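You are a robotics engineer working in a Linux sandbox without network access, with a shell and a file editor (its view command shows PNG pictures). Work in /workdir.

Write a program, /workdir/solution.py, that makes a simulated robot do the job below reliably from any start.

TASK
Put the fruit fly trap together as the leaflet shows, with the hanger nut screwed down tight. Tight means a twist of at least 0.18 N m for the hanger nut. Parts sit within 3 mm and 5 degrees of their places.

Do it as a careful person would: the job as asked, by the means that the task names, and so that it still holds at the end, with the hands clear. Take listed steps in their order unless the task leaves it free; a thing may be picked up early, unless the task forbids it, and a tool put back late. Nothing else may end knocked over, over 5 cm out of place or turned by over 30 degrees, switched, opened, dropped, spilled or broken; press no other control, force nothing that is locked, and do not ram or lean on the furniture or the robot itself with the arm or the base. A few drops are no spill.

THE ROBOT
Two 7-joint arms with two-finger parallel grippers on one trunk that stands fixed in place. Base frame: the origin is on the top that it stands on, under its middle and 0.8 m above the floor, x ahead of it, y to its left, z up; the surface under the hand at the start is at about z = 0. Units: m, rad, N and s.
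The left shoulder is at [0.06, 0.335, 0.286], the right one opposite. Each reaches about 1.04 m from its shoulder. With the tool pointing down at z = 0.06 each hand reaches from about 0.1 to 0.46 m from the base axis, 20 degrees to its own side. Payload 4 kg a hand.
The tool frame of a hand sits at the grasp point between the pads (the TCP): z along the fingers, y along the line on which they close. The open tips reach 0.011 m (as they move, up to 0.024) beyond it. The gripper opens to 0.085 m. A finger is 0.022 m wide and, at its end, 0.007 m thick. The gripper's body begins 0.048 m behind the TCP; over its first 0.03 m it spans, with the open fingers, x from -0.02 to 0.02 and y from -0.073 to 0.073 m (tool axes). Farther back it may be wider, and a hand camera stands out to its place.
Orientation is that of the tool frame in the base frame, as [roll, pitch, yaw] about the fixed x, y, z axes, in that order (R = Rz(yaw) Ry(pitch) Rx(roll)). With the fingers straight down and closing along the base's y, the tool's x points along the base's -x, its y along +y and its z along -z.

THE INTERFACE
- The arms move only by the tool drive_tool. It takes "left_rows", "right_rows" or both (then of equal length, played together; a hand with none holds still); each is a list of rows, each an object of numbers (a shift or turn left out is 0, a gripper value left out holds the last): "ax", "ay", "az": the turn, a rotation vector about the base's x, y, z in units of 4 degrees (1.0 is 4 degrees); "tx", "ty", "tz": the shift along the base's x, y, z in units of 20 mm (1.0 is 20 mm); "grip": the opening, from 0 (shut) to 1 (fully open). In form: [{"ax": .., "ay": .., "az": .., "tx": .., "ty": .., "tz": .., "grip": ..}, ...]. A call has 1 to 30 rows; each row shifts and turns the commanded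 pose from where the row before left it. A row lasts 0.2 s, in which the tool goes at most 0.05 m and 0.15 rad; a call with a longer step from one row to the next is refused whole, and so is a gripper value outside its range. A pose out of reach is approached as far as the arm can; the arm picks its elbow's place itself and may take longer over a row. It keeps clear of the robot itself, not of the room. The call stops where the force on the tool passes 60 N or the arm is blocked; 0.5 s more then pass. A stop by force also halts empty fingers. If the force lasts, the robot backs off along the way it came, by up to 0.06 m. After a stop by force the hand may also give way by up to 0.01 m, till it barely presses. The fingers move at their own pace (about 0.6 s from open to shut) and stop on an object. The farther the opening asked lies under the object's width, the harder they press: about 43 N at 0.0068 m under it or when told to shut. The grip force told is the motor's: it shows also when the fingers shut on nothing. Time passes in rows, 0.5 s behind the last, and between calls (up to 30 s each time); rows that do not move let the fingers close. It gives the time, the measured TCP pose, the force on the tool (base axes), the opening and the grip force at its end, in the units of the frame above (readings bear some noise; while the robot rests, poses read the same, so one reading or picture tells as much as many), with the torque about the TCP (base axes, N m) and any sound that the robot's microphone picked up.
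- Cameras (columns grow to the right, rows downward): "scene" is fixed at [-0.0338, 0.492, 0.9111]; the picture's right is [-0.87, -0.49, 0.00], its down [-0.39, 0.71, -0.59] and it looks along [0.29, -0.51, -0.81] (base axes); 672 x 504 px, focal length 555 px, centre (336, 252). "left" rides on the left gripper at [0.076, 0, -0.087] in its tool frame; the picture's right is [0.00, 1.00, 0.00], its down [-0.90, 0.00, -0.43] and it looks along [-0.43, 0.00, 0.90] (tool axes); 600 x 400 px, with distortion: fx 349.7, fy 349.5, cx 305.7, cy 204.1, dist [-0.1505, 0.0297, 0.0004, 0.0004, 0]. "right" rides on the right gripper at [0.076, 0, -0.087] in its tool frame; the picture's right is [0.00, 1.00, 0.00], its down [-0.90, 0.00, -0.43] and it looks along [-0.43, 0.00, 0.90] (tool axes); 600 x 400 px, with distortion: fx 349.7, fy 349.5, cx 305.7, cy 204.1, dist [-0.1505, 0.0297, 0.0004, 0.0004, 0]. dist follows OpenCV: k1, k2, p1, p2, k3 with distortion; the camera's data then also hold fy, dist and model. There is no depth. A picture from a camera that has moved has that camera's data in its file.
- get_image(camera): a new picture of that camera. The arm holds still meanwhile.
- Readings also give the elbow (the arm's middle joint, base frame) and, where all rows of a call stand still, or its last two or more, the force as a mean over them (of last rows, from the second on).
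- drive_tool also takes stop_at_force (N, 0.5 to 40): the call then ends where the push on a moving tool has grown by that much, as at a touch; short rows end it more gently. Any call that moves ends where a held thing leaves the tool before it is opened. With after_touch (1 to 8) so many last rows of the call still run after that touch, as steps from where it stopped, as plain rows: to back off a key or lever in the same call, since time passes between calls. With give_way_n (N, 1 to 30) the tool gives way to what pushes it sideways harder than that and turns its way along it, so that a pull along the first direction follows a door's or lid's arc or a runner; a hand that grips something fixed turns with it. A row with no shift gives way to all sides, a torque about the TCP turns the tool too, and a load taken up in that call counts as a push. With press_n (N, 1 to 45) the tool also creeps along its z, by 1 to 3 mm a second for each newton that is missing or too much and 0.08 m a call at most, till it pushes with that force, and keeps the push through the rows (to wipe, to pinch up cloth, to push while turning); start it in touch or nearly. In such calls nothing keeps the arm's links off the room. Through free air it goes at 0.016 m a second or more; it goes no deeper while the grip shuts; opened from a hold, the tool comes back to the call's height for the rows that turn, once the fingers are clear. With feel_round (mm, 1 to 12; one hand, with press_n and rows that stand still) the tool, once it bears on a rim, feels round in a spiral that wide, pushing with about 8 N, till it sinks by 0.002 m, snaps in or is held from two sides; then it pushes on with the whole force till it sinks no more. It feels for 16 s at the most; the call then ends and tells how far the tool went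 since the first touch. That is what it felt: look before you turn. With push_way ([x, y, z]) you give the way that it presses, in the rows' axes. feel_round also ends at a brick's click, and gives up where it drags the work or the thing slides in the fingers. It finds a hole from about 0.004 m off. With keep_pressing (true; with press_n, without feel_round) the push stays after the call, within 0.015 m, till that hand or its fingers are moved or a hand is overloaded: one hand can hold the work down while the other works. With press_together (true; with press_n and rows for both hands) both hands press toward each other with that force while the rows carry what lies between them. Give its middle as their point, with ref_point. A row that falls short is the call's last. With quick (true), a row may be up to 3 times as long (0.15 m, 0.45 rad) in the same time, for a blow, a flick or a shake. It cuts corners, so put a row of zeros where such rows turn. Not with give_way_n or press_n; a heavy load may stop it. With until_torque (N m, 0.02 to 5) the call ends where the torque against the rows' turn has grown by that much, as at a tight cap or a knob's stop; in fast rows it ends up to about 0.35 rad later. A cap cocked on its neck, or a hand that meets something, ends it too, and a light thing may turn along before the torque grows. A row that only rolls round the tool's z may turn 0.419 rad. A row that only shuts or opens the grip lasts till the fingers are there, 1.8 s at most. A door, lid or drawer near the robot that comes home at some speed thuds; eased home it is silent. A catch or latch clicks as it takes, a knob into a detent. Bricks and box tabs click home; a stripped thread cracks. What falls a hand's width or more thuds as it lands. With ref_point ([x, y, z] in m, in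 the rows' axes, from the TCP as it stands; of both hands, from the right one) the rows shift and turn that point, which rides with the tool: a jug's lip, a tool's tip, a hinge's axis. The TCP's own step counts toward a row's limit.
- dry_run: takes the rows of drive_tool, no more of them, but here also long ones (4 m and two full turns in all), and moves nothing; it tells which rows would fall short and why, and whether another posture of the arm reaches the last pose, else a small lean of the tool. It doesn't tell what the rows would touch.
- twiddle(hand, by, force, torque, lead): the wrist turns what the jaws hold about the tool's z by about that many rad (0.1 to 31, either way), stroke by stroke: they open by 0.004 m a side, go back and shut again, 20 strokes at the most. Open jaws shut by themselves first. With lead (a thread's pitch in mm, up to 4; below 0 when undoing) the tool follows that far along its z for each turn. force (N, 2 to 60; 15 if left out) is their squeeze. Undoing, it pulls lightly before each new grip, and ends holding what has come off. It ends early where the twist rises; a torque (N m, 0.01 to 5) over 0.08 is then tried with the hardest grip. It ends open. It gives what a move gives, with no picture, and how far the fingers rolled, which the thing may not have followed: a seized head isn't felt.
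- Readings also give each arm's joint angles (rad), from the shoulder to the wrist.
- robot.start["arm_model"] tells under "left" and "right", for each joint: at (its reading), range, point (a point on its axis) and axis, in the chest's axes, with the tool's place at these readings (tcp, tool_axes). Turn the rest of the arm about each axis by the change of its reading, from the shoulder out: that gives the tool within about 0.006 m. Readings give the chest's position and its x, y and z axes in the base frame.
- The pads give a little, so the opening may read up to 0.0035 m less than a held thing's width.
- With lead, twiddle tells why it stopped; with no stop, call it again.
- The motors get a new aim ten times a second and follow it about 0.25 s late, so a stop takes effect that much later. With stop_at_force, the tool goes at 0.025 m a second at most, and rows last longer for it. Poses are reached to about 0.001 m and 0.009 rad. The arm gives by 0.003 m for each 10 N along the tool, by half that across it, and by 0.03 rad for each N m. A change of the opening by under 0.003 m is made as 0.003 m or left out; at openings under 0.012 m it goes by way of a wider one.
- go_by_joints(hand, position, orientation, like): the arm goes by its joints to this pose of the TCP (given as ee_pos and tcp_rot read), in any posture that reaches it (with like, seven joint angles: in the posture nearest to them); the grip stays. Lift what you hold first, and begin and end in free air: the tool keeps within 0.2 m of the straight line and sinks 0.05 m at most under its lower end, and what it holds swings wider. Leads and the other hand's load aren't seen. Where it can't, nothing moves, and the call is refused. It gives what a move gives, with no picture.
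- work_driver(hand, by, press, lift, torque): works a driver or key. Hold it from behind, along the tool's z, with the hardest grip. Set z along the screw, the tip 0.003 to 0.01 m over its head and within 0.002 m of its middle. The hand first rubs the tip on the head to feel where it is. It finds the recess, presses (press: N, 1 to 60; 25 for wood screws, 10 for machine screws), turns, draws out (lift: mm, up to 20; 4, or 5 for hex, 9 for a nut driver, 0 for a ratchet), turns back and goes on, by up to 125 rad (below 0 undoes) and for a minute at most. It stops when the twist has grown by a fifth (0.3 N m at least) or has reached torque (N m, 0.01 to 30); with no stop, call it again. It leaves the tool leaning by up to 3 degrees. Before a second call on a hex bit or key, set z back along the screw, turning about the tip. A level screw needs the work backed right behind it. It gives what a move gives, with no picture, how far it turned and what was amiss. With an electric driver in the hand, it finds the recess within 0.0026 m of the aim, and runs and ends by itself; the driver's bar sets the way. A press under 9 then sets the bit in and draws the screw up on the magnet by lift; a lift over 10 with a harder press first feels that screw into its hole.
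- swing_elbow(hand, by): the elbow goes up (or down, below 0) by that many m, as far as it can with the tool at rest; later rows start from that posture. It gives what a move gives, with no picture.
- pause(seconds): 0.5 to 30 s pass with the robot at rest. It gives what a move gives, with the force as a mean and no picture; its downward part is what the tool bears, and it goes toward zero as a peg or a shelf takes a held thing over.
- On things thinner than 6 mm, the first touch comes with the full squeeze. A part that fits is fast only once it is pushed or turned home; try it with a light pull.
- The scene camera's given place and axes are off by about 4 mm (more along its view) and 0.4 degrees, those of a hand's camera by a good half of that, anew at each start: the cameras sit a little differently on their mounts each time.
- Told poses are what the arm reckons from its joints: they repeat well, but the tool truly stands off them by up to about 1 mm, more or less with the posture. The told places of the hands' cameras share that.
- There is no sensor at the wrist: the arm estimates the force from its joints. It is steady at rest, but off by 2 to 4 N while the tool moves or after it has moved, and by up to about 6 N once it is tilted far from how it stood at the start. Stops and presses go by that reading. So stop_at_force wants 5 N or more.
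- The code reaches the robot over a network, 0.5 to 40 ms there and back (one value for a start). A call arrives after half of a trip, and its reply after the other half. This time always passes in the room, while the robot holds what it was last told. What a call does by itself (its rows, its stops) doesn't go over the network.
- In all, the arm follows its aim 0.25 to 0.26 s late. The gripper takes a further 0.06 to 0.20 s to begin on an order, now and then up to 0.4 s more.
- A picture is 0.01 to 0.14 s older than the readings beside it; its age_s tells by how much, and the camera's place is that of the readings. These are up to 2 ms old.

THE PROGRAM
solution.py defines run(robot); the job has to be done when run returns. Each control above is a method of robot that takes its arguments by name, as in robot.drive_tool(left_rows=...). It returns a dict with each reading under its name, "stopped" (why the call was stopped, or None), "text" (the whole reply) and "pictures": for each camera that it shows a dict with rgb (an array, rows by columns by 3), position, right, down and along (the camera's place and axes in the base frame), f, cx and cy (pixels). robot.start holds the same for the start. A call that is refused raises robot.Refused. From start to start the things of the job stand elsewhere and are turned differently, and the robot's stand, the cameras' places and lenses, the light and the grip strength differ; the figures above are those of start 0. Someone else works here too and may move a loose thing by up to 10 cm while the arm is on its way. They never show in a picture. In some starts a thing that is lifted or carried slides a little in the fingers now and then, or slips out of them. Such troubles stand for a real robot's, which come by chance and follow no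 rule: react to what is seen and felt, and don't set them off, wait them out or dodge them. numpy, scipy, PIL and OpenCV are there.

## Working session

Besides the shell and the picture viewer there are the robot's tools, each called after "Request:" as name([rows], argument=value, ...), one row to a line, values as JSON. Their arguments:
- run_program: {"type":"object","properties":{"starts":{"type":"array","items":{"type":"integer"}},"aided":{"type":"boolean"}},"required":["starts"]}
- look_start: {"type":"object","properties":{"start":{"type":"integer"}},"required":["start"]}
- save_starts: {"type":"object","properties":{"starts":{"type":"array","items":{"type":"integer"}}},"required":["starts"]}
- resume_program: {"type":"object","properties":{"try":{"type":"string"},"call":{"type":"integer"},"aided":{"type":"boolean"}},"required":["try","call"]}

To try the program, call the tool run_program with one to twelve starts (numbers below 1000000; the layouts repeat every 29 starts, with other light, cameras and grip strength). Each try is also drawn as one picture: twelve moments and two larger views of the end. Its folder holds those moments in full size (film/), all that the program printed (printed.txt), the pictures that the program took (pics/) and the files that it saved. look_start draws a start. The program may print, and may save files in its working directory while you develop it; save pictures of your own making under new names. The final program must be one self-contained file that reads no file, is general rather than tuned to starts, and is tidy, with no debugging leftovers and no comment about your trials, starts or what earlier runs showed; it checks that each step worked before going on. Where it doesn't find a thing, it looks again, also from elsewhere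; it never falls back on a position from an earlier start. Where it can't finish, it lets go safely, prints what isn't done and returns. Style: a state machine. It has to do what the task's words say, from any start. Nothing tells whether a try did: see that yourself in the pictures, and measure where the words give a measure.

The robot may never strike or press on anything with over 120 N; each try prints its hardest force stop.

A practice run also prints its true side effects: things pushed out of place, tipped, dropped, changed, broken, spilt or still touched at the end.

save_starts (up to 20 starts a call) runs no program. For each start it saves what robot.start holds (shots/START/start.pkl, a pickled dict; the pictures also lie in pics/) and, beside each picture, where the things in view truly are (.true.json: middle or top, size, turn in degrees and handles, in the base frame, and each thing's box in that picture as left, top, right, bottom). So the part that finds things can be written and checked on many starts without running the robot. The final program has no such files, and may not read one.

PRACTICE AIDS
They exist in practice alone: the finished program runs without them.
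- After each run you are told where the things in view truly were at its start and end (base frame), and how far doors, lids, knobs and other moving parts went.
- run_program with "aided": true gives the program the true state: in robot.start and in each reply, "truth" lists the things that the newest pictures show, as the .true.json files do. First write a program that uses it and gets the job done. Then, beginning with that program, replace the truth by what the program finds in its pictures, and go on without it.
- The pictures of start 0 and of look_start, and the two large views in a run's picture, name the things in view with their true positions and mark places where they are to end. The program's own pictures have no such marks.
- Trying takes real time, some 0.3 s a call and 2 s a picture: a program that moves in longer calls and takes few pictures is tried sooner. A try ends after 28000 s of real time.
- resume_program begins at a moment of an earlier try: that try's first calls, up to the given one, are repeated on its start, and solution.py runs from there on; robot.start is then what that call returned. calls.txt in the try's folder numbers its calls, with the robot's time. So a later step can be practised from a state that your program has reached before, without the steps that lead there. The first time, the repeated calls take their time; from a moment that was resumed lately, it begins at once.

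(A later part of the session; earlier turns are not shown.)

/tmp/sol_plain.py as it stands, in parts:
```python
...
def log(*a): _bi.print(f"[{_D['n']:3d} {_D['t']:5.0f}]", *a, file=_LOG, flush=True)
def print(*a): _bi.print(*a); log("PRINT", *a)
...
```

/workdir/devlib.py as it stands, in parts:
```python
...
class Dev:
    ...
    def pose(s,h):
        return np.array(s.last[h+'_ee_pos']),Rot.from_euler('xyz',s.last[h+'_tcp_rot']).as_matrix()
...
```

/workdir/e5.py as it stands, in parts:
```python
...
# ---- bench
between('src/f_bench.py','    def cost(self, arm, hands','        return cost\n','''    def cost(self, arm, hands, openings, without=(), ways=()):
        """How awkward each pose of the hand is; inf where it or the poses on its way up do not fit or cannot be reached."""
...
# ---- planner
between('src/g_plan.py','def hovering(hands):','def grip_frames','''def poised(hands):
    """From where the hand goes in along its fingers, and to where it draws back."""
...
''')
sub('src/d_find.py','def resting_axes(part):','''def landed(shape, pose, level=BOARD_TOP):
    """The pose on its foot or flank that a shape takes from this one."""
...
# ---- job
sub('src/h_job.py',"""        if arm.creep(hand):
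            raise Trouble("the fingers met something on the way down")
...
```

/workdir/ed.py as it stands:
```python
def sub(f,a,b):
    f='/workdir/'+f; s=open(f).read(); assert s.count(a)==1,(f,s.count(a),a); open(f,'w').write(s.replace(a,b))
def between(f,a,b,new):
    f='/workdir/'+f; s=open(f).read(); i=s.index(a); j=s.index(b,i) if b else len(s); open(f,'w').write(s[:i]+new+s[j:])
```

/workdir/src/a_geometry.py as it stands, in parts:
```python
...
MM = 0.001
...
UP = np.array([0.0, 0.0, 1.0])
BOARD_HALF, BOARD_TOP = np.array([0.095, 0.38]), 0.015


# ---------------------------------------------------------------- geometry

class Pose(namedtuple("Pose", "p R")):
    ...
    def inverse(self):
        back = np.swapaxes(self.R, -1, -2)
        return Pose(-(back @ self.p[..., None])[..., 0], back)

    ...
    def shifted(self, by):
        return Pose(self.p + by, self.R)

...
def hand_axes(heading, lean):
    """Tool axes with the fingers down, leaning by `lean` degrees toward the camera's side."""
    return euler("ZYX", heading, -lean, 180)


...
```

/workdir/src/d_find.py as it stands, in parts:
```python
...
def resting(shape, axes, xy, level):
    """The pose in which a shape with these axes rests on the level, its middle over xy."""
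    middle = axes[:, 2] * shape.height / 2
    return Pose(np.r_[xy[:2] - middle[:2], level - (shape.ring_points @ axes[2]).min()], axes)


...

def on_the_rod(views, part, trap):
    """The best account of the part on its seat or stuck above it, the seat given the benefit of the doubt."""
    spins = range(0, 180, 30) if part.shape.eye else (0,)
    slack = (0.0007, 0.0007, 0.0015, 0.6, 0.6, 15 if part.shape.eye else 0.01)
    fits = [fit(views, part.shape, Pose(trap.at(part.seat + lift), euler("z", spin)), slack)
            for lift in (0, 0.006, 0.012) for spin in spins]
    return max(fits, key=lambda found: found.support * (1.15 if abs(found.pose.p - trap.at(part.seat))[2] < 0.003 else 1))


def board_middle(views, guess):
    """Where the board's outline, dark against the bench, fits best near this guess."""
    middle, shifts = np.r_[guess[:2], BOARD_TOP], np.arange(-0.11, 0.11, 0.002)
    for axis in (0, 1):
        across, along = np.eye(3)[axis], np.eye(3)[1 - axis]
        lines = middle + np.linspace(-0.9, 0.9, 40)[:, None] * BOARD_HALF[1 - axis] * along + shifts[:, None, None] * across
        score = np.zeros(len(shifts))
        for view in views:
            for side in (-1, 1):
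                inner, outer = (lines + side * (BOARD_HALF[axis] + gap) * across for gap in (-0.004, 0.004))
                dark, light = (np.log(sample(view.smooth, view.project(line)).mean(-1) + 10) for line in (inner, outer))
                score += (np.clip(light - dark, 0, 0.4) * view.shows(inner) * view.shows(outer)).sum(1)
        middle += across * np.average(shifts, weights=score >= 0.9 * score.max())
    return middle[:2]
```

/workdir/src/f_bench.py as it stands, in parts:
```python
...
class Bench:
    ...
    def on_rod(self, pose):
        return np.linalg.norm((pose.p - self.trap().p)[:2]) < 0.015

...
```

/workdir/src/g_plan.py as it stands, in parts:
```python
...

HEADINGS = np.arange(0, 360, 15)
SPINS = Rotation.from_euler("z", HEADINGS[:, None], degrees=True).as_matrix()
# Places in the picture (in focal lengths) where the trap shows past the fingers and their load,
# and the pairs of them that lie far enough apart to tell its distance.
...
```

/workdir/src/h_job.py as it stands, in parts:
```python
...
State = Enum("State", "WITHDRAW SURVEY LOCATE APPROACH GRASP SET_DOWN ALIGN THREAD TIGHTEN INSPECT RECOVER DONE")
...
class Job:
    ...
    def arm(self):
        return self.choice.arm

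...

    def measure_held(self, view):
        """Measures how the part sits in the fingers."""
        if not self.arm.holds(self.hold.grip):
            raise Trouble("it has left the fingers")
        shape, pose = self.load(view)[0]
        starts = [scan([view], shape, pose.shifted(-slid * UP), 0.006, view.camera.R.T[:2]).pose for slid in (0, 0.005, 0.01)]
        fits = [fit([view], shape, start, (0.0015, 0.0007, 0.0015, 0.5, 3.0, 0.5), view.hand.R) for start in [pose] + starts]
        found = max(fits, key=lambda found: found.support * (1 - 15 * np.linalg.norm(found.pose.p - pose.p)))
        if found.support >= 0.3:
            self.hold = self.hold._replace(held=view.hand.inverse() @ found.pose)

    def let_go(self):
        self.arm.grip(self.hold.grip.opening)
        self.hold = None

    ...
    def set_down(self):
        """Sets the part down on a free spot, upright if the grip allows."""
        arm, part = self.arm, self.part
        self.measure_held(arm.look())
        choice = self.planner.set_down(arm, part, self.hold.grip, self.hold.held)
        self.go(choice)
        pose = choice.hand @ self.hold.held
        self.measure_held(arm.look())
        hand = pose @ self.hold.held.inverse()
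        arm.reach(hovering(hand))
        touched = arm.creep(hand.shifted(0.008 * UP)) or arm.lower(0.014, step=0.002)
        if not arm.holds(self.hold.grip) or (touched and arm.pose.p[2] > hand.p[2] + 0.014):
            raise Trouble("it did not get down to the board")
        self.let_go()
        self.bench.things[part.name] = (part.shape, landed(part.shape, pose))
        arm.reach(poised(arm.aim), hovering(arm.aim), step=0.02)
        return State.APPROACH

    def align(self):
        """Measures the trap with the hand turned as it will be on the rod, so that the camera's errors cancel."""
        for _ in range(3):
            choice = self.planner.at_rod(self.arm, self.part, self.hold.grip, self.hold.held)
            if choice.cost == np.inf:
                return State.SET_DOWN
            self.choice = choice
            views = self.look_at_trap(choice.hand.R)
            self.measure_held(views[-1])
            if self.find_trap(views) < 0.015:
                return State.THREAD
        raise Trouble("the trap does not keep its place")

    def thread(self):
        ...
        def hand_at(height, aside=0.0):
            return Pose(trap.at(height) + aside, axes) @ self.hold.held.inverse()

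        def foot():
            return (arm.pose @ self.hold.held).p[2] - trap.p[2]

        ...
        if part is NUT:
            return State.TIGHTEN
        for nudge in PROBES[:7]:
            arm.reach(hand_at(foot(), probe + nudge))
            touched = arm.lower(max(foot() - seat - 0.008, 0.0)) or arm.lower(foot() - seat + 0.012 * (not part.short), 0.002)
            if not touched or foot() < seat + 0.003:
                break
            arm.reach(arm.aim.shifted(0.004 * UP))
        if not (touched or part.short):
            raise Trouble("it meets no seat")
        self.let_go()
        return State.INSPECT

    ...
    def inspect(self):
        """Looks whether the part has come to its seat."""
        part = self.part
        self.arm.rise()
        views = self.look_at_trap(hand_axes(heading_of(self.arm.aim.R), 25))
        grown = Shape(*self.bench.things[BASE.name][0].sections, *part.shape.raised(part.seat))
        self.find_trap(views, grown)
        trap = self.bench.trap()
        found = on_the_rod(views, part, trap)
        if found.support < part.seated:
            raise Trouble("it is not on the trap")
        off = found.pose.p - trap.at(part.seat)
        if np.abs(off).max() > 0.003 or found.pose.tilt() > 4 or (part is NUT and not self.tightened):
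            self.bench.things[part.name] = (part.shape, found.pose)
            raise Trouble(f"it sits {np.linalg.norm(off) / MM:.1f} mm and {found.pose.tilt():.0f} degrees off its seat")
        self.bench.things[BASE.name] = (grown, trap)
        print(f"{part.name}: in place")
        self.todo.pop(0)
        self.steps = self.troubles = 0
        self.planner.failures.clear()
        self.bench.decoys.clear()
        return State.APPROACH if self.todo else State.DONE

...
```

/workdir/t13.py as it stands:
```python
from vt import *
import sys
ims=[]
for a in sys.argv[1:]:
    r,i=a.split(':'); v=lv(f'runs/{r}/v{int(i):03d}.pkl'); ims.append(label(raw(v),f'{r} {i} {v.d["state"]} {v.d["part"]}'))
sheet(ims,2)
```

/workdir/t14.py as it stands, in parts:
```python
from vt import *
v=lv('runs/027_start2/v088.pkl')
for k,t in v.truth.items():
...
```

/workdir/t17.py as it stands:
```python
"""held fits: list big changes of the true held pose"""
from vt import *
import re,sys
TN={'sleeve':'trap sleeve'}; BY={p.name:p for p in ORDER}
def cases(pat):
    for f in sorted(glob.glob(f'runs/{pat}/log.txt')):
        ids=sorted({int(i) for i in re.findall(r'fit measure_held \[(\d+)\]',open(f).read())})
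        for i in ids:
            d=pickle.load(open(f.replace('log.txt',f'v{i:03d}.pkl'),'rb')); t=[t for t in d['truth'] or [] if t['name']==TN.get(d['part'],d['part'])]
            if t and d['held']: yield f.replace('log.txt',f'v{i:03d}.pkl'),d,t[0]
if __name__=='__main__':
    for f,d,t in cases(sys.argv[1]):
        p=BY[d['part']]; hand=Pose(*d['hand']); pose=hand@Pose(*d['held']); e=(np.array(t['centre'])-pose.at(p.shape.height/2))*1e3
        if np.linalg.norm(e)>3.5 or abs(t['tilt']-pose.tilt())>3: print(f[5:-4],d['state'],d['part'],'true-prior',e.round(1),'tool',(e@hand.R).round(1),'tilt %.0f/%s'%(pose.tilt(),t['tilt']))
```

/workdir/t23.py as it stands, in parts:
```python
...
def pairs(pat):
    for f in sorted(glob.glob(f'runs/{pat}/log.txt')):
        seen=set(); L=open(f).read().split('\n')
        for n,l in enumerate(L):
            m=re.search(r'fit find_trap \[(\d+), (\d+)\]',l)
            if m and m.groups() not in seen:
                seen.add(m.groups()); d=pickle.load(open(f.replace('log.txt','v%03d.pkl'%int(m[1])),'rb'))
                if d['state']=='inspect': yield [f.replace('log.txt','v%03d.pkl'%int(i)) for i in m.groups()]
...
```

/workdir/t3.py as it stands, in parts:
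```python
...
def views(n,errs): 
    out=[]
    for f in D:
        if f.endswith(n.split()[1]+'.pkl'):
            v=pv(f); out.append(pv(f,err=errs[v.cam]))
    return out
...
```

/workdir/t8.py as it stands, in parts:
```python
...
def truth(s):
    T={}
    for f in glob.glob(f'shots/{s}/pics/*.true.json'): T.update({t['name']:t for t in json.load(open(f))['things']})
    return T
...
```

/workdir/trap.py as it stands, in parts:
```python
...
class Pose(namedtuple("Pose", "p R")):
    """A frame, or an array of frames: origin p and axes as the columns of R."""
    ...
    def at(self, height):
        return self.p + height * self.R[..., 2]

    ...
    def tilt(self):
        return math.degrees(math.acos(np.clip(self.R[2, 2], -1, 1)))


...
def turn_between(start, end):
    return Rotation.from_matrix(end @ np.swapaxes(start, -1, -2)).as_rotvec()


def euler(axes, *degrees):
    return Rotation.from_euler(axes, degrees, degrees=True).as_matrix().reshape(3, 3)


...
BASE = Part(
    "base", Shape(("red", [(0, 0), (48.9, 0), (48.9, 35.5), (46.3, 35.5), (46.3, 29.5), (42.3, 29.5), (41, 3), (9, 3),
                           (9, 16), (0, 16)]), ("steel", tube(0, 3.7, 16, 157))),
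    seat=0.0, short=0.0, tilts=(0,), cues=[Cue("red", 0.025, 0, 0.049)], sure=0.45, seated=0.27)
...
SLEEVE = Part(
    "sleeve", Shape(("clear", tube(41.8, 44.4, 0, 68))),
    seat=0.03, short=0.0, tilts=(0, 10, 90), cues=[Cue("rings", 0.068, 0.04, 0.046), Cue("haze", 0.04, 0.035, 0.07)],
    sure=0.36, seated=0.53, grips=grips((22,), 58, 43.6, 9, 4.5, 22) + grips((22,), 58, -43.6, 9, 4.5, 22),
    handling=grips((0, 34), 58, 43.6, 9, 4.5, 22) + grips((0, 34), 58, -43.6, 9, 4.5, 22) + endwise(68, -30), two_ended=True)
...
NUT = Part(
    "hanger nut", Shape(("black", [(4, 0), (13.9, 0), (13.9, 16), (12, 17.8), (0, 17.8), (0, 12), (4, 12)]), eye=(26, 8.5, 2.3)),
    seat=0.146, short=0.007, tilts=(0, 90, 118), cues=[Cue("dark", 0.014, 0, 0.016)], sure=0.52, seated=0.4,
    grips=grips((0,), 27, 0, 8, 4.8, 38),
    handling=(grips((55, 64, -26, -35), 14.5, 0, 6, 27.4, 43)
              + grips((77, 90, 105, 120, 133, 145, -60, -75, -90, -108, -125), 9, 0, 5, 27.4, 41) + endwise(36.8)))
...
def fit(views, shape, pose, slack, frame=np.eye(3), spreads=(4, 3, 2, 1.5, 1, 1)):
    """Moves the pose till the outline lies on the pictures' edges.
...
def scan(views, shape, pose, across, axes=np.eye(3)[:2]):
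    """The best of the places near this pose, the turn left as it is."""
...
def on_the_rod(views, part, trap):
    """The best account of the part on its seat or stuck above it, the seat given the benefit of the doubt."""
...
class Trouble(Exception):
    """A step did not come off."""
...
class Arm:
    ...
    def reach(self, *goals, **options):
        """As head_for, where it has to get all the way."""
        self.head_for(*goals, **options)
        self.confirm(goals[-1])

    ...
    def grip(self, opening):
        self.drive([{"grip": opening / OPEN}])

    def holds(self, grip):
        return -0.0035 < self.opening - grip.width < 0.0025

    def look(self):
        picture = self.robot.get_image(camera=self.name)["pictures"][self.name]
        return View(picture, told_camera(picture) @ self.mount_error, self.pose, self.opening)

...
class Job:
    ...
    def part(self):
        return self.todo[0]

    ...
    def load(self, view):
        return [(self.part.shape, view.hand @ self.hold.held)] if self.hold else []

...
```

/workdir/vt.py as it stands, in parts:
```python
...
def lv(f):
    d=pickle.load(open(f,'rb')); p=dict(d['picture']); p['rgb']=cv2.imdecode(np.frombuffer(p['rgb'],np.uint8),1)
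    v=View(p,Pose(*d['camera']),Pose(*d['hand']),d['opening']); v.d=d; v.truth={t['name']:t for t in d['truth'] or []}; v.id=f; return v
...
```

```bash
cd /workdir; cat > t45.py <<'E'
from t44 import *
R=pickle.load(open('held_res0.pkl','rb'))+pickle.load(open('held_res1.pkl','rb'))
def pick(F,r,k,kt=0):
    s=BY[r['name']].shape; P=r['prior']
    f=max(F,key=lambda f:-1 if f.pose is None else f.support*(1-k*np.linalg.norm(f.pose.p-P.p)) if kt==0 else f.support*(1-k*np.linalg.norm(f.pose.at(s.height*.8)-P.at(s.height*.8))-kt*np.degrees(np.linalg.norm(turn_between(f.pose.R,P.R)))))
    return f if f.support>=.3 else f._replace(pose=P)
V={'old':lambda r:pick(r['old'],r,15)}
for k in (5,10,15):
  for kt in (.003,.01): V[f'new k{k} {kt}']=lambda r,k=k,kt=kt:pick([x[2] for x in r['new']],r,k,kt)
for nm,fn in V.items():
    E=collections.defaultdict(list)
    for r in R:
        s=BY[r['name']].shape; f=fn(r); e=(f.pose.at(s.height/2)-r['c'])*1e3; t=f.pose.tilt(); E[r['name'].split()[-1]].append((np.hypot(*e[:2]),abs(e[2]),min(abs(t-r['tilt']),abs(180-t-r['tilt']))))
    print(nm.ljust(14),' | '.join('%s %.1f/%.1f %.1f/%.1f %.1f/%.0f'%(k[:4],*np.ravel([(np.mean(c),np.max(c)) for c in np.array(e).T])) for k,e in sorted(E.items())))
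for r in R:
    if r['name']=='sleeve':
        s=SLEEVE.shape; o=V['old'](r); n=V['new k10 0.003'](r)
        print(r['f'][5:-4],'true t',r['tilt'],*['| %.2f t%.1f %s'%(f.support,f.pose.tilt(),((f.pose.at(s.height/2)-r['c'])*1e3).round(1)) for f in(o,n)])
E
python t45.py
```

```text
old            disc 1.3/3.3 1.1/3.2 0.7/1 | hold 1.5/3.1 0.6/3.0 0.6/2 | nut 1.8/4.9 1.2/5.5 0.7/5 | plat 1.2/2.5 0.5/1.4 0.8/5 | ring 1.4/3.0 1.3/4.7 1.3/9 | shie 1.2/2.4 0.6/1.2 0.5/1 | slee 1.8/5.9 1.6/12.7 1.0/8
new k5 0.003   disc 1.4/3.3 1.4/3.8 1.1/4 | hold 1.4/3.2 2.3/20.4 0.7/8 | nut 2.1/9.4 1.7/8.1 2.4/26 | plat 1.2/2.6 0.5/1.3 1.1/6 | ring 1.5/3.9 1.4/6.9 2.4/9 | shie 1.1/2.4 0.6/1.2 0.5/1 | slee 1.5/4.1 1.0/5.4 0.7/5
new k5 0.01    disc 1.3/3.3 1.4/3.8 0.9/3 | hold 1.4/3.2 2.2/20.4 0.5/2 | nut 1.9/9.4 1.5/8.1 1.3/10 | plat 1.2/2.6 0.5/1.3 0.9/6 | ring 1.3/2.9 1.5/6.9 1.6/8 | shie 1.1/2.4 0.6/1.2 0.5/1 | slee 1.5/4.1 1.0/5.4 0.7/5
new k10 0.003  disc 1.4/3.3 1.4/3.8 1.0/4 | hold 1.4/3.2 1.3/20.4 0.9/8 | nut 2.0/9.4 1.6/8.1 2.4/26 | plat 1.2/2.6 0.5/1.3 1.1/6 | ring 1.5/3.8 1.4/6.9 2.4/9 | shie 1.1/2.4 0.6/1.2 0.5/1 | slee 1.5/4.1 1.0/5.4 0.7/5
new k10 0.01   disc 1.3/3.3 1.4/3.8 0.9/3 | hold 1.4/3.2 1.4/20.4 0.6/2 | nut 1.9/9.4 1.5/8.1 1.3/10 | plat 1.2/2.6 0.5/1.3 0.9/6 | ring 1.3/2.9 1.5/6.9 1.6/8 | shie 1.1/2.4 0.6/1.2 0.5/1 | slee 1.5/4.1 1.0/5.4 0.7/5
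new k15 0.003  disc 1.4/3.3 1.4/3.8 1.0/4 | hold 1.4/3.2 0.8/8.2 0.7/8 | nut 2.0/9.4 1.5/5.8 2.5/26 | plat 1.2/2.6 0.5/1.3 1.2/6 | ring 1.4/3.8 1.4/6.9 2.4/9 | shie 1.1/2.4 0.6/1.2 0.5/1 | slee 1.5/4.1 1.0/5.4 0.7/5
new k15 0.01   disc 1.3/3.3 1.3/3.8 0.9/3 | hold 1.4/3.2 0.6/2.9 0.5/2 | nut 1.8/8.0 1.3/8.1 1.2/10 | plat 1.1/2.5 0.5/1.3 0.8/5 | ring 1.3/2.9 1.5/6.9 1.5/8 | shie 1.1/2.4 0.6/1.2 0.5/1 | slee 1.5/4.1 1.0/5.4 0.7/5
030_start10/v047 true t 3 | 0.32 t0.4 [-5.4  2.3 -1.2] | 0.39 t0.7 [-2.6  2.9  2.1]
030_start11/v042 true t 2 | 0.44 t0.8 [-1.4 -2.2 -3.2] | 0.43 t0.9 [-0.7 -1.8 -2. ]
030_start12/v049 true t 1 | 0.50 t0.6 [ 0.5  1.1 -0.6] | 0.50 t0.6 [ 0.5  1.1 -0.6]
030_start13/v047 true t 1 | 0.56 t1.2 [ 0.3 -0.6  0.2] | 0.57 t1.2 [ 0.3 -0.6  0.2]
030_start15/v042 true t 2 | 0.44 t1.3 [-1.5  0.2 -1.2] | 0.42 t1.0 [-1.9 -0.2 -1.9]
030_start18/v050 true t 1 | 0.51 t0.8 [-2.4 -0.1  0.6] | 0.43 t2.8 [-0.5  0.6 -1.4]
030_start19/v042 true t 1 | 0.46 t0.2 [-2.5  0.9 -1.9] | 0.57 t0.8 [-2.4  0.7  0.5]
030_start2/v042 true t 1 | 0.50 t0.8 [ 0.1  0.3 -0.7] | 0.52 t2.5 [ 1.  -0.3 -1.1]
030_start4/v043 true t 0 | 0.56 t0.3 [ 0.1  0.8 -0.2] | 0.56 t0.3 [ 0.1  0.8 -0.2]
030_start5/v061 true t 0 | 0.56 t0.7 [ 0.2  1.  -0.4] | 0.56 t0.8 [ 0.2  1.  -0.4]
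030_start9/v043 true t 0 | 0.58 t0.4 [ 0.4  1.  -0.5] | 0.58 t0.4 [ 0.3  0.9 -0.8]
031_start13/v068 true t 90 | 0.47 t90.2 [1.5 0.6 0.5] | 0.47 t90.2 [1.5 0.6 0.6]
031_start13/v082 true t 1 | 0.51 t0.5 [-0.2 -2.2 -1.9] | 0.52 t0.9 [-0.2 -1.4 -0.9]
031_start16/v060 true t 1 | 0.64 t1.3 [-0.3 -1.8  1.4] | 0.62 t1.2 [-0.5 -1.6  0.9]
031_start16/v069 true t 0 | 0.58 t0.2 [0.6 0.3 0.8] | 0.58 t0.2 [0.6 0.3 0.9]
031_start21/v069 true t 1 | 0.57 t0.8 [ 0.8 -0.5  0.7] | 0.58 t0.9 [ 0.8 -0.5  0.7]
031_start24/v061 true t 2 | 0.67 t1.7 [ 0.1 -0.1  0.3] | 0.67 t1.7 [ 0.1 -0.1  0.3]
031_start26/v058 true t 8 | 0.35 t0.7 [ 2.8 -2.6  1.4] | 0.44 t8.3 [-0.5  0.6 -0. ]
031_start26/v068 true t 2 | 0.37 t0.1 [ -3.5  -3.7 -12.1] | 0.45 t4.9 [-2.5 -1.2 -2. ]
031_start28/v063 true t 1 | 0.62 t1.5 [-0.4  0.2  0.6] | 0.62 t1.5 [-0.4  0.1  0.5]
031_start5/v058 true t 4 | 0.31 t2.2 [1.  1.6 0.1] | 0.31 t3.7 [ 0.7  0.9 -0.2]
030_start10/v048 true t 4 | 0.44 t0.1 [-4.1  0.8 -2.7] | 0.44 t0.1 [-4.   0.9 -2.7]
030_start11/v043 true t 1 | 0.48 t0.3 [-1.9 -1.7 -4. ] | 0.48 t0.5 [-1.8 -1.8 -3.9]
030_start12/v050 true t 1 | 0.50 t1.0 [ 1.2  1.  -0.3] | 0.50 t1.0 [ 1.2  1.  -0.3]
030_start13/v048 true t 0 | 0.54 t0.3 [0.3 0.1 0.2] | 0.55 t0.3 [0.3 0.1 0.3]
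030_start15/v043 true t 1 | 0.60 t0.6 [-0.4  2.4  0.5] | 0.60 t0.6 [-0.4  2.4  0.5]
030_start18/v051 true t 1 | 0.50 t0.5 [-2.7 -0.9  1.3] | 0.50 t0.5 [-2.7 -0.9  1.3]
030_start19/v043 true t 2 | 0.53 t1.4 [-2.7  0.6  0.4] | 0.53 t1.4 [-2.7  0.6  0.3]
030_start2/v043 true t 2 | 0.49 t0.7 [-0.1 -0.5 -0.8] | 0.55 t1.4 [-0.5 -0.8  0.1]
030_start4/v042 true t 1 | 0.61 t1.4 [-0.1  0.2 -0.1] | 0.61 t1.4 [-0.1  0.2 -0.1]
030_start5/v060 true t 1 | 0.60 t1.1 [-0.   1.5 -1. ] | 0.66 t1.3 [0.6 0.9 0.1]
030_start9/v042 true t 1 | 0.44 t1.1 [-0.4 -0.5 -1.4] | 0.44 t1.1 [-0.4 -0.5 -1.4]
031_start13/v069 true t 90 | 0.43 t90.2 [0.6 1.6 1. ] | 0.43 t90.2 [0.6 1.7 1.1]
031_start13/v083 true t 1 | 0.49 t0.3 [-0.1 -2.  -2.5] | 0.52 t0.8 [-0.4 -1.  -1.6]
031_start16/v068 true t 1 | 0.58 t1.2 [0.7 0.3 0.8] | 0.54 t1.1 [ 0.5  1.3 -0.8]
031_start21/v068 true t 1 | 0.41 t1.0 [-0.2 -0.6  0.1] | 0.42 t1.1 [-0.3 -0.6 -0.1]
031_start24/v062 true t 0 | 0.64 t0.4 [ 0.  -0.1  0.1] | 0.64 t0.4 [ 0.  -0.1  0.1]
031_start26/v059 true t 8 | 0.41 t0.1 [ 0.4 -4.2 -3.7] | 0.59 t8.5 [-0.6  1.   0.4]
031_start26/v069 true t 2 | 0.39 t0.6 [ -3.7  -2.  -12.7] | 0.51 t7.4 [ 0.9 -3.3 -5.4]
031_start28/v064 true t 0 | 0.64 t0.3 [-0.2  0.7  0.9] | 0.64 t0.3 [-0.2  0.7  0.9]
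031_start5/v059 true t 2 | 0.43 t1.1 [0.6 1.3 1.4] | 0.43 t1.1 [0.6 1.3 1.4]
```

```bash
cd /workdir; sed -n '274,296p;335,345p' runs/031_start26/log.txt | cut -c1-170; grep -h -B8 "STATE inspect sleeve" runs/030_start1[01]/log.txt | cut -c1-150; python t13.py 031_start26:60 031_start26:61 031_start26:70 031_start26:81
```

```text
[277   547]    drive r {'stop_at_force': 6}  [322.3, 84.1, 229.0] h135 F [0.0, -0.2, -1.3] Tz 0.05 op 0.0043 
[279   553]    drive r {'stop_at_force': 6}  [321.9, 83.9, 131.1] h135 F [-1.8, 0.3, -0.9] Tz 0.03 op 0.0043 
[280   555]    drive r {'stop_at_force': 6}  [322.8, 84.0, 126.0] h135 F [0.2, -0.8, -1.5] Tz 0.13 op 0.0043 stopped in row 6 (right hand): the force on the tool changed 
[281   556]    drive r {'stop_at_force': 6}  [323.0, 84.0, 126.0] h135 F [0.3, -0.7, -1.9] Tz 0.1 op 0.0043 stopped in row 3 (right hand): the force on the tool changed b
[284   559]    drive r {'stop_at_force': 6}  [323.8, 83.6, 129.5] h135 F [-1.3, -0.9, -2.6] Tz -0.01 op 0.0043 
[285   560]    drive r {'stop_at_force': 6}  [323.9, 83.7, 126.1] h135 F [0.0, -0.9, -0.1] Tz 0.11 op 0.0043 stopped in row 4 (right hand): the force on the tool changed 
[286   561]    drive r {'stop_at_force': 6}  [324.0, 83.5, 126.0] h135 F [-1.1, -0.7, 0.0] Tz 0.12 op 0.0043 stopped in row 3 (right hand): the force on the tool changed 
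[289   564]    drive r {'stop_at_force': 6}  [323.5, 85.7, 130.0] h135 F [-0.9, -0.2, -2.1] Tz 0.02 op 0.0043 
[290   565]    drive r {'stop_at_force': 6}  [323.7, 86.0, 127.4] h135 F [-1.6, 0.3, -1.2] Tz 0.11 op 0.0043 stopped in row 4 (right hand): the force on the tool changed 
[291   567]    drive r {'stop_at_force': 6}  [323.8, 85.8, 127.3] h135 F [-1.6, -1.2, -0.5] Tz 0.04 op 0.0043 stopped in row 3 (right hand): the force on the tool changed
[294   569]    drive r {'stop_at_force': 6}  [321.0, 86.3, 129.6] h135 F [0.2, -0.2, -0.5] Tz -0.01 op 0.0043 
[295   571]    drive r {'stop_at_force': 6}  [321.6, 86.5, 126.2] h135 F [-0.6, -1.1, -0.5] Tz 0.1 op 0.0043 stopped in row 6 (right hand): the force on the tool changed 
[296   572]    drive r {'stop_at_force': 6}  [321.3, 86.0, 125.9] h135 F [-0.4, -1.4, -0.8] Tz 0.04 op 0.0043 stopped in row 4 (right hand): the force on the tool changed
[299   575]    drive r {'stop_at_force': 6}  [320.6, 83.9, 129.5] h135 F [-0.5, -0.2, -2.2] Tz 0.1 op 0.0043 
[300   577]    drive r {'stop_at_force': 6}  [320.4, 83.6, 124.8] h135 F [-0.4, -1.3, -0.9] Tz 0.07 op 0.0043 stopped in row 5 (right hand): the force on the tool changed
[301   578]    drive r {'stop_at_force': 6}  [320.6, 83.4, 124.8] h135 F [-1.2, -1.4, -0.6] Tz 0.01 op 0.0043 stopped in row 3 (right hand): the force on the tool changed
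[302   579]    drive r  grip [320.6, 83.5, 124.7] h135 F [-1.1, -0.7, -1.1] Tz 0.0 op 0.022 
[302   579] STATE inspect sleeve right 22 cost 0.1 cpu 81 real 934 board 
[307   584]   fit find_trap [60, 61] base sup 0.40 [285.3, 57.1, 15.7] d [0.2, 0.4, 0.7] t0.0 ERR [0.3, 1.1, 0.2] tilt 0/0 
[307   584]   fit find_trap [60, 61] base sup 0.40 [285.3, 57.1, 15.7] d [0.2, 0.4, 0.7] t0.0 ERR [0.3, 1.1, 0.2] tilt 0/0 
[307   584]   fit find_trap [60, 61] base sup 0.45 [285.3, 57.0, 16.2] d [0.2, 0.4, 1.2] t0.0 ERR [0.3, 1.0, 0.7] tilt 0/0 
[307   584]   fit find_trap [60, 61] base sup 0.45 [285.3, 57.0, 16.2] d [0.2, 0.4, 1.2] t0.0 ERR [0.3, 1.0, 0.7] tilt 0/0 
[307   584]   fit on_the_rod [60, 61] sleeve sup 0.48 [285.5, 56.8, 46.1] d [0.2, -0.2, 1.1] t0.4 ERR [2.7, -4.3, -3.9] tilt 0/25 
[342   648]    drive r {'stop_at_force': 6}  [298.8, 102.7, 223.9] h171 F [-0.2, -2.0, -0.7] Tz 0.05 op 0.0065 
[344   654]    drive r {'stop_at_force': 6}  [298.6, 102.5, 123.6] h171 F [-0.5, -0.5, 0.1] Tz 0.05 op 0.0065 
[345   657]    drive r {'stop_at_force': 6}  [298.8, 102.4, 111.6] h172 F [-0.1, -1.2, 0.4] Tz 0.05 op 0.0065 stopped in row 10 (right hand): the force on the tool change
[346   658]    drive r {'stop_at_force': 6}  [298.9, 102.6, 111.7] h172 F [0.4, -1.1, 0.7] Tz 0.06 op 0.0065 stopped in row 3 (right hand): the force on the tool changed 
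[347   659]    drive r  grip [298.8, 102.6, 111.6] h172 F [0.0, -0.9, -0.5] Tz 0.06 op 0.022 
[347   659] STATE inspect sleeve right 22 cost 0.4 cpu 99 real 1066 board 
[352   665]   fit find_trap [70, 71] base sup 0.39 [286.6, 58.1, 16.2] d [-0.1, -0.0, 1.2] t0.0 ERR [-0.4, 1.1, 0.7] tilt 0/0 
[352   665]   fit find_trap [70, 71] base sup 0.39 [286.6, 58.1, 16.2] d [-0.1, -0.0, 1.2] t0.0 ERR [-0.4, 1.1, 0.7] tilt 0/0 
[352   665]   fit find_trap [70, 71] base sup 0.47 [286.8, 58.2, 16.7] d [0.1, -0.0, 1.7] t0.0 ERR [-0.2, 1.2, 1.2] tilt 0/0 
[352   665]   fit find_trap [70, 71] base sup 0.47 [286.8, 58.2, 16.7] d [0.1, -0.0, 1.7] t0.0 ERR [-0.2, 1.2, 1.2] tilt 0/0 
[352   665]   fit on_the_rod [70, 71] sleeve sup 0.43 [287.0, 58.0, 45.9] d [0.2, -0.1, 0.9] t0.6 ERR [0.7, 2.1, -1.1] tilt 1/14 
[215   436]    drive r {'stop_at_force': 6}  [329.2, 131.1, 126.1] h135 F [1.3, -1.7, 1.4] Tz 0.15 op 0.0048 stopped in row 5 (right hand): the force 
[218   439]    drive r {'stop_at_force': 6}  [327.4, 132.9, 127.7] h135 F [0.6, -0.8, 0.1] Tz 0.05 op 0.0048 
[219   441]    drive r {'stop_at_force': 6}  [328.0, 133.0, 126.2] h135 F [1.1, -1.1, 0.6] Tz 0.08 op 0.0048 stopped in row 5 (right hand): the force 
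[222   444]    drive r {'stop_at_force': 6}  [325.0, 132.8, 127.3] h135 F [0.9, -0.2, 0.1] Tz 0.13 op 0.0048 
[223   445]    drive r {'stop_at_force': 6}  [325.6, 133.3, 125.3] h135 F [-0.3, -1.7, 1.4] Tz 0.07 op 0.0048 stopped in row 4 (right hand): the force
[226   448]    drive r {'stop_at_force': 6}  [323.7, 131.4, 127.9] h135 F [1.0, -1.2, 0.3] Tz 0.06 op 0.0048 
[227   449]    drive r {'stop_at_force': 6}  [323.9, 131.2, 120.1] h135 F [-0.5, -1.8, 1.9] Tz 0.07 op 0.0048 stopped in row 6 (right hand): the force
[228   450]    drive r  grip [323.8, 131.2, 120.1] h135 F [-0.6, -1.9, 1.4] Tz 0.08 op 0.022 
[228   450] STATE inspect sleeve right 22 cost 0.1 cpu 43 real 637 board 
--
[193   407]    drive r {'stop_at_force': 6}  [329.9, 175.0, 123.3] h120 F [1.4, -1.7, 1.6] Tz 0.09 op 0.0048 stopped in row 5 (right hand): the force 
[196   409]    drive r {'stop_at_force': 6}  [327.8, 176.3, 127.1] h120 F [1.3, -2.2, -0.5] Tz -0.12 op 0.0048 
[197   411]    drive r {'stop_at_force': 6}  [328.5, 176.5, 123.1] h120 F [1.3, -1.5, 0.9] Tz 0.04 op 0.0048 stopped in row 6 (right hand): the force 
[200   414]    drive r {'stop_at_force': 6}  [325.2, 176.7, 126.7] h120 F [1.3, -1.5, -1.0] Tz -0.03 op 0.0048 
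[201   415]    drive r {'stop_at_force': 6}  [326.1, 177.2, 123.2] h120 F [1.0, -1.8, 1.1] Tz 0.03 op 0.0048 stopped in row 5 (right hand): the force 
[204   418]    drive r {'stop_at_force': 6}  [324.5, 174.6, 127.0] h120 F [0.6, -2.1, -2.2] Tz -0.08 op 0.0048 
[205   420]    drive r {'stop_at_force': 6}  [324.2, 174.1, 117.1] h120 F [0.2, -1.7, 2.0] Tz 0.01 op 0.0048 stopped in row 7 (right hand): the force 
[206   421]    drive r  grip [324.4, 174.5, 117.2] h120 F [0.5, -2.3, 1.6] Tz -0.06 op 0.022 
[206   421] STATE inspect sleeve right 22 cost 0.2 cpu 41 real 604 board 
```

View /workdir/v/a.png

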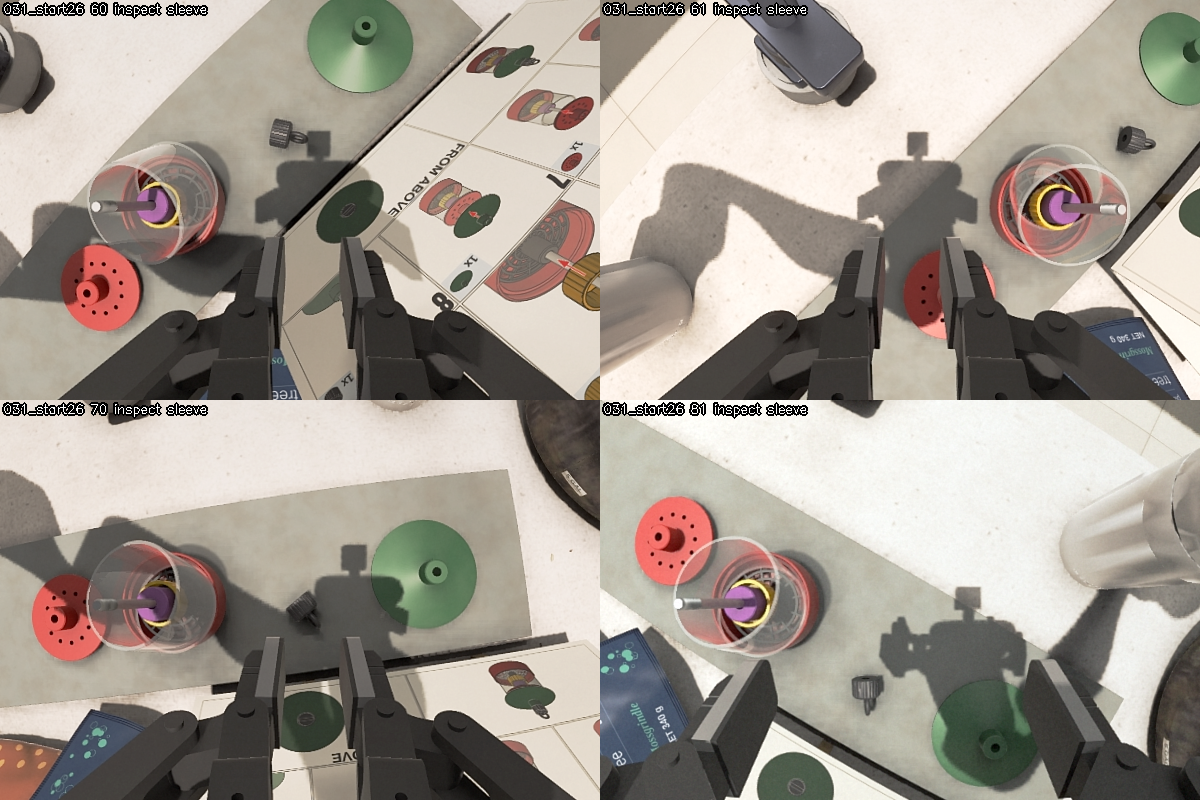

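```bash
cd /workdir; cat > t46.py <<'E'
"""cocked sleeve fits on inspect views"""
from t17 import *
L=[]
for f in sorted(glob.glob('runs/0[23]*_*/log.txt')):
    if f<'runs/027': continue
    seen=set()
    for m in re.finditer(r'fit find_trap \[(\d+), (\d+)\]',open(f).read()):
        ids=(int(m[1]),int(m[2]))
        if ids in seen: continue
        seen.add(ids); d=pickle.load(open(f.replace('log.txt',f'v{ids[1]:03d}.pkl'),'rb'))
        if d['state']=='inspect' and d['part']=='sleeve': L.append((f,ids))
for f,ids in L[int(sys.argv[1])::2]:
    V=[lv(f.replace('log.txt',f'v{i:03d}.pkl')) for i in ids]; t=V[1].truth.get('trap sleeve'); trap=Pose(*V[1].d['things']['base']); part=SLEEVE
    trap=fit(V,BASE.shape,trap,(0.003, 0.003, 0.002, 0.01, 0.01, 0.01)).pose; trap=Pose(np.r_[trap.p[:2],.015],np.eye(3))
    a=on_the_rod(V,part,trap)
    cocked = [Pose(trap.at(part.seat + 0.005), euler("ZY", bearing, tilt)) for tilt in (8, 15, 24) for bearing in range(0, 360, 45)]
    F=[fit(V, part.shape, scan(V, part.shape, pose, 0.012).pose, (0.003,0.003,0.003,4,4,0.01), pose.R) for pose in cocked]
    b=max((x for x in F if x.pose.tilt()>4),key=lambda x:x.support)
    print(f[5:-8],ids,t and t['tilt'],'seat %.2f'%a.support,'cocked %.2f t%.0f'%(b.support,b.pose.tilt()),t and ((b.pose.at(.034)-t['centre'])*1e3).round(1),((b.pose.p-trap.p)*1e3).round(0),flush=True)
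E
export OMP_NUM_THREADS=1; (python t46.py 0 >a.txt & python t46.py 1 >b.txt; wait); sort a.txt b.txt
```

```text
027_start0 (44, 45) 0 seat 0.65 cocked 0.55 t5 [-2.2 -1.3  2.2] [-3. -4. 32.]
027_start1 (49, 50) 0 seat 0.63 cocked 0.53 t4 [0.4 3.5 2.6] [ 1.  4. 33.]
027_start18 (58, 59) 0 seat 0.63 cocked 0.54 t6 [-0.1  0.1  1. ] [ 3.  3. 31.]
027_start2 (44, 45) 0 seat 0.76 cocked 0.63 t6 [-0.4  0.1  0.8] [-5.  2. 31.]
027_start27 (49, 50) 0 seat 0.70 cocked 0.58 t5 [-0.1 -4.1  0.3] [ 1. -6. 30.]
027_start3 (44, 45) 0 seat 0.68 cocked 0.57 t4 [-2.2 -1.1  1.9] [-5. -4. 32.]
027_start6 (44, 45) 0 seat 0.70 cocked 0.60 t6 [ 0.2 -2.4  2.1] [ 2. -6. 32.]
027_start7 (51, 52) 0 seat 0.58 cocked 0.52 t5 [-0.5 -2.2  2.9] [ 0. -6. 33.]
027_start8 (67, 68) 0 seat 0.61 cocked 0.52 t7 [ 0.5 -0.8  1.8] [ 0. -5. 32.]
030_start10 (49, 50) 0 seat 0.65 cocked 0.57 t4 [2.4 3.3 2.7] [ 5.  2. 33.]
030_start11 (44, 45) 0 seat 0.66 cocked 0.56 t5 [-2.  -0.8  3.4] [-6. -0. 33.]
030_start12 (51, 52) 0 seat 0.61 cocked 0.53 t4 [-1.2 -0.7  0.8] [-4. -3. 31.]
030_start13 (49, 50) 0 seat 0.67 cocked 0.58 t4 [ 0.8 -2.7  2.8] [-0. -5. 33.]
030_start15 (44, 45) 0 seat 0.68 cocked 0.56 t4 [0.2 2.9 2.9] [ 1.  4. 33.]
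030_start17 (51, 52) 90 seat 0.44 cocked 0.47 t8 [139.6 -88.6  38.7] [-2. -1. 35.]
030_start17 (62, 63) 90 seat 0.42 cocked 0.45 t8 [150.1 -87.1  38.5] [ 2.  0. 35.]
030_start17 (73, 74) 90 seat 0.42 cocked 0.45 t9 [144.1 -95.6  38.3] [-2.  0. 35.]
030_start17 (84, 85) 90 seat 0.43 cocked 0.43 t15 [137.3 -86.9  36.7] [-1. -2. 34.]
030_start18 (52, 53) 0 seat 0.59 cocked 0.54 t5 [ 0.2 -2.9  1.2] [ 3. -5. 31.]
030_start19 (44, 45) 0 seat 0.70 cocked 0.56 t6 [-1.6 -2.9  1. ] [-0. -7. 31.]
030_start2 (44, 45) 0 seat 0.74 cocked 0.62 t6 [-1.7  0.3  1. ] [-5.  0. 31.]
030_start4 (44, 45) 0 seat 0.65 cocked 0.56 t5 [-3.   1.7  2.3] [-4.  3. 32.]
030_start5 (62, 63) 0 seat 0.68 cocked 0.59 t5 [-3.4  0.8  0. ] [-7.  0. 30.]
030_start9 (44, 45) 0 seat 0.65 cocked 0.52 t5 [2.3 2.5 3.1] [ 2.  5. 33.]
031_start13 (84, 85) 0 seat 0.66 cocked 0.59 t4 [1.2 1.3 2.4] [-1.  5. 32.]
031_start16 (61, 62) 0 seat 0.47 cocked 0.46 t8 [-64.4  62.9  35.1] [-0. -2. 35.]
031_start16 (70, 71) 0 seat 0.67 cocked 0.58 t5 [-0.2 -2.7  3.1] [-0. -5. 33.]
031_start21 (70, 71) 0 seat 0.63 cocked 0.54 t6 [ 0.4 -2.   0.6] [-4. -3. 31.]
031_start24 (63, 64) 0 seat 0.63 cocked 0.52 t5 [ 0.9 -1.2  3. ] [ 4. -4. 33.]
031_start26 (60, 61) 25 seat 0.49 cocked 0.50 t8 [  2.7 -10.6   0.4] [-3. -3. 36.]
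031_start26 (70, 71) 14 seat 0.43 cocked 0.74 t15 [-1.   1.4  0.9] [ 5.  4. 34.]
031_start26 (81, 82) 14 seat 0.40 cocked 0.78 t14 [-0.2  1.1  0.7] [ 5.  4. 34.]
031_start26 (94, 95) 14 seat 0.42 cocked 0.75 t14 [0.1 1.3 1.1] [ 5.  4. 34.]
031_start28 (65, 66) 0 seat 0.74 cocked 0.61 t5 [ 1.7 -1.5  2.3] [ 3. -4. 32.]
031_start5 (60, 61) 0 seat 0.67 cocked 0.57 t4 [-1.6  0.5  2.1] [-5. -0. 32.]
```

```bash
cd /workdir; python - <<'E'
from ed import *
between('src/d_find.py','def on_the_rod','def board_middle','''def in_place(part, pose, trap):
    return np.abs(pose.p - trap.at(part.seat)).max() < 0.003 and pose.tilt() < 4


def on_the_rod(views, part, trap):
    """The best account of the part on its seat, stuck above it or cocked, the seat given the benefit of the doubt."""
    shape = part.shape
    slack = (0.0007, 0.0007, 0.0015, 0.6, 0.6, 15 if shape.eye else 0.01)
    fits = [fit(views, shape, Pose(trap.at(part.seat + lift), euler("z", spin)), slack)
            for lift in (0, 0.006, 0.012) for spin in (range(0, 180, 30) if shape.eye else (0,))]
    for tilt in (8, 15, 24) if part is SLEEVE else ():
        for spin in SPINS[::3]:
            cocked = resting(shape, spin @ euler("y", tilt), trap.p, trap.p[2] + part.seat - tilt * 0.4 * MM)
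            fits.append(fit(views, shape, scan(views, shape, cocked, 0.01).pose, (0.003, 0.003, 0.003, 4, 4, 0.01), cocked.R))
    return max(fits, key=lambda found: found.support * (1.15 if in_place(part, found.pose, trap) else 1))


''')
sub('src/g_plan.py','''HEADINGS = np.arange(0, 360, 15)
SPINS = Rotation.from_euler("z", HEADINGS[:, None], degrees=True).as_matrix()
''','')
sub('src/a_geometry.py','''BOARD_HALF, BOARD_TOP = np.array([0.095, 0.38]), 0.015
''','''BOARD_HALF, BOARD_TOP = np.array([0.095, 0.38]), 0.015
HEADINGS = np.arange(0, 360, 15)
SPINS = Rotation.from_euler("z", HEADINGS[:, None], degrees=True).as_matrix()
''')
between('src/h_job.py','    def measure_held','    def let_go','''    def measure_held(self, view):
        """Measures how the part sits in the fingers; tells whether it is still square to them."""
        if not self.arm.holds(self.hold.grip):
            raise Trouble("it has left the fingers")
        shape, pose = self.load(view)[0]
        found = in_the_hand(view, shape, pose)
        if found.support >= 0.3:
            self.hold = self.hold._replace(held=view.hand.inverse() @ found.pose)
        return Pose(np.zeros(3), hand_axes(0, self.hold.grip.lean) @ self.hold.held.R).tilt() < 6

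''')
sub('src/d_find.py','def in_place(','''def in_the_hand(view, shape, pose):
    """The best account of a held part that may have slid or pivoted between the pads since it was in this pose."""
    hand = view.hand
    pivoted = [hand @ Pose(np.zeros(3), euler("y", angle)) @ hand.inverse() @ pose for angle in (0, -4, 4, -8, 8, -13, 13)]
    slid = [scan([view], shape, start.shifted(-by * MM * UP), 0.004, hand.R.T[::2]).pose for start in pivoted for by in (-6, 0, 5, 10)]

    def merit(found):
        moved = np.linalg.norm(found.pose.at(0.8 * shape.height) - pose.at(0.8 * shape.height))
        return found.support * (1 - 15 * moved - 0.6 * np.linalg.norm(turn_between(pose.R, found.pose.R)))

    return max((fit([view], shape, start, (0.0015, 0.0007, 0.0015, 0.5, 3.0, 0.5), hand.R) for start in pivoted + slid), key=merit)


def in_place(''')
sub('src/h_job.py','''            self.measure_held(views[-1])
            if self.find_trap''','''            if not self.measure_held(views[-1]):
                return State.SET_DOWN
            if self.find_trap''')
sub('src/h_job.py','''        self.measure_held(arm.look())
        if part is NUT:
            arm.reach(hand_at(over, 0.008''','''        if not self.measure_held(arm.look()):
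            return State.SET_DOWN
        if part is NUT:
            arm.reach(hand_at(over, 0.008''')
sub('src/h_job.py','''        if not (touched or part.short):
            raise Trouble("it meets no seat")
''','''        if not (touched or part.short) or (part is SLEEVE and foot() > seat + 0.003):
            raise Trouble("it meets no seat")
''')
sub('src/h_job.py','''        off = found.pose.p - trap.at(part.seat)
        if np.abs(off).max() > 0.003 or found.pose.tilt() > 4 or (part is NUT and not self.tightened):
            self.bench.things[part.name] = (part.shape, found.pose)
            raise Trouble(f"it sits {np.linalg.norm(off) / MM:.1f} mm and {found.pose.tilt():.0f} degrees off its seat")
''','''        if not in_place(part, found.pose, trap) or (part is NUT and not self.tightened):
            self.bench.things[part.name] = (part.shape, found.pose)
            off = np.linalg.norm(found.pose.p - trap.at(part.seat))
            raise Trouble(f"it sits {off / MM:.1f} mm and {found.pose.tilt():.0f} degrees off its seat")
''')
sub('src/f_bench.py','''        return np.linalg.norm((pose.p - self.trap().p)[:2]) < 0.015''','''        return np.linalg.norm((pose.at(0.02) - self.trap().p)[:2]) < 0.015''')
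E
sh build.sh; cat > t47.py <<'E'
from t17 import *
for r,ids in (('031_start26',(60,61)),('031_start26',(70,71)),('027_start7',(51,52)),('030_start18',(52,53)),('030_start17',(51,52))):
    V=[lv(f'runs/{r}/v{i:03d}.pkl') for i in ids]; t=V[1].truth.get('trap sleeve'); trap=Pose(*V[1].d['things']['base'])
    trap=fit(V,BASE.shape,trap,(0.003, 0.003, 0.002, 0.01, 0.01, 0.01)).pose; trap=Pose(np.r_[trap.p[:2],.015],np.eye(3))
    b=on_the_rod(V,SLEEVE,trap); print(r,t['tilt'],'%.2f t%.0f'%(b.support,b.pose.tilt()),((b.pose.at(.034)-t['centre'])*1e3).round(1),((b.pose.at(.02)-trap.p)*1e3).round(0))
E
python t47.py
```

```text
031_start26 25 0.49 t0 [ 2.4 -4.7 -2.3] [ 0. -0. 53.]
031_start26 14 0.74 t15 [-1.   1.4  1. ] [ 1.  1. 53.]
027_start7 0 0.58 t1 [-0.6  0.3  0.4] [-0. -1. 50.]
030_start18 0 0.59 t1 [-1.2 -0.5  0.6] [-0. -0. 51.]
030_start17 90 0.44 t1 [144.5 -90.5  35.1] [-0.  0. 51.]
```

```bash
cd /workdir; cat > t48.py <<'E'
from t17 import *
L=[c for c in cases('03[01]_*') if c[1]['state'] in('align','thread')]; n=0
for f,d,t in L[int(sys.argv[1])::2]:
    v=lv(f); p=BY[d['part']]; pose=v.hand@Pose(*d['held']); r=in_the_hand(v,p.shape,pose); n+=1
    if r.pose.tilt()>4.5 or 4<t['tilt']<170: print(f[5:-4],d['state'],p.name,'prior t%.0f'%pose.tilt(),'%.2f t%.1f'%(r.support,r.pose.tilt()),'true',t['tilt'],((r.pose.at(p.shape.height/2)-t['centre'])*1e3).round(1))
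print(n)
E
export OMP_NUM_THREADS=1; (python t48.py 0 >a.txt & python t48.py 1 >b.txt; wait); sort a.txt b.txt
```

```text
030_start10/v039 align lure ring prior t0 0.56 t7.2 true 2 [ 1.1  0.9 -1.7]
030_start12/v041 align lure ring prior t0 0.71 t7.1 true 180 [ 0.2 -0.4 -1.5]
030_start13/v039 align lure ring prior t0 0.61 t7.7 true 0 [-0.9  1.6 -2.2]
030_start13/v056 thread entry plate prior t0 0.75 t0.1 true 5 [ 1.5 -0.9  1. ]
030_start15/v071 align hanger nut prior t0 0.85 t8.2 true 0 [-1.   0.4  1.9]
030_start4/v077 thread hanger nut prior t0 0.53 t9.6 true 0 [-1.   2.6 -0.1]
030_start5/v052 align lure ring prior t0 0.70 t4.9 true 180 [ 1.   2.1 -1.9]
031_start21/v022 align strainer disc prior t0 0.67 t7.3 true 7 [0.7 1.3 0.5]
031_start24/v049 align lure ring prior t0 0.70 t6.5 true 180 [-0.4 -0.7 -1. ]
031_start26/v058 align sleeve prior t0 0.44 t8.3 true 8 [-0.5  0.6 -0. ]
031_start26/v059 thread sleeve prior t0 0.59 t8.5 true 8 [-0.6  1.   0.4]
031_start26/v068 align sleeve prior t0 0.45 t4.9 true 2 [-2.5 -1.2 -2. ]
031_start26/v069 thread sleeve prior t0 0.51 t7.4 true 2 [ 0.9 -3.3 -5.4]
031_start28/v051 align lure ring prior t0 0.74 t12.4 true 14 [-0.8  0.1  0. ]
031_start28/v052 thread lure ring prior t0 0.66 t7.4 true 9 [-0.1  0.2  0.3]
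031_start5/v046 align lure ring prior t0 0.69 t6.2 true 8 [ 0.5  1.2 -2.2]
121
122
```

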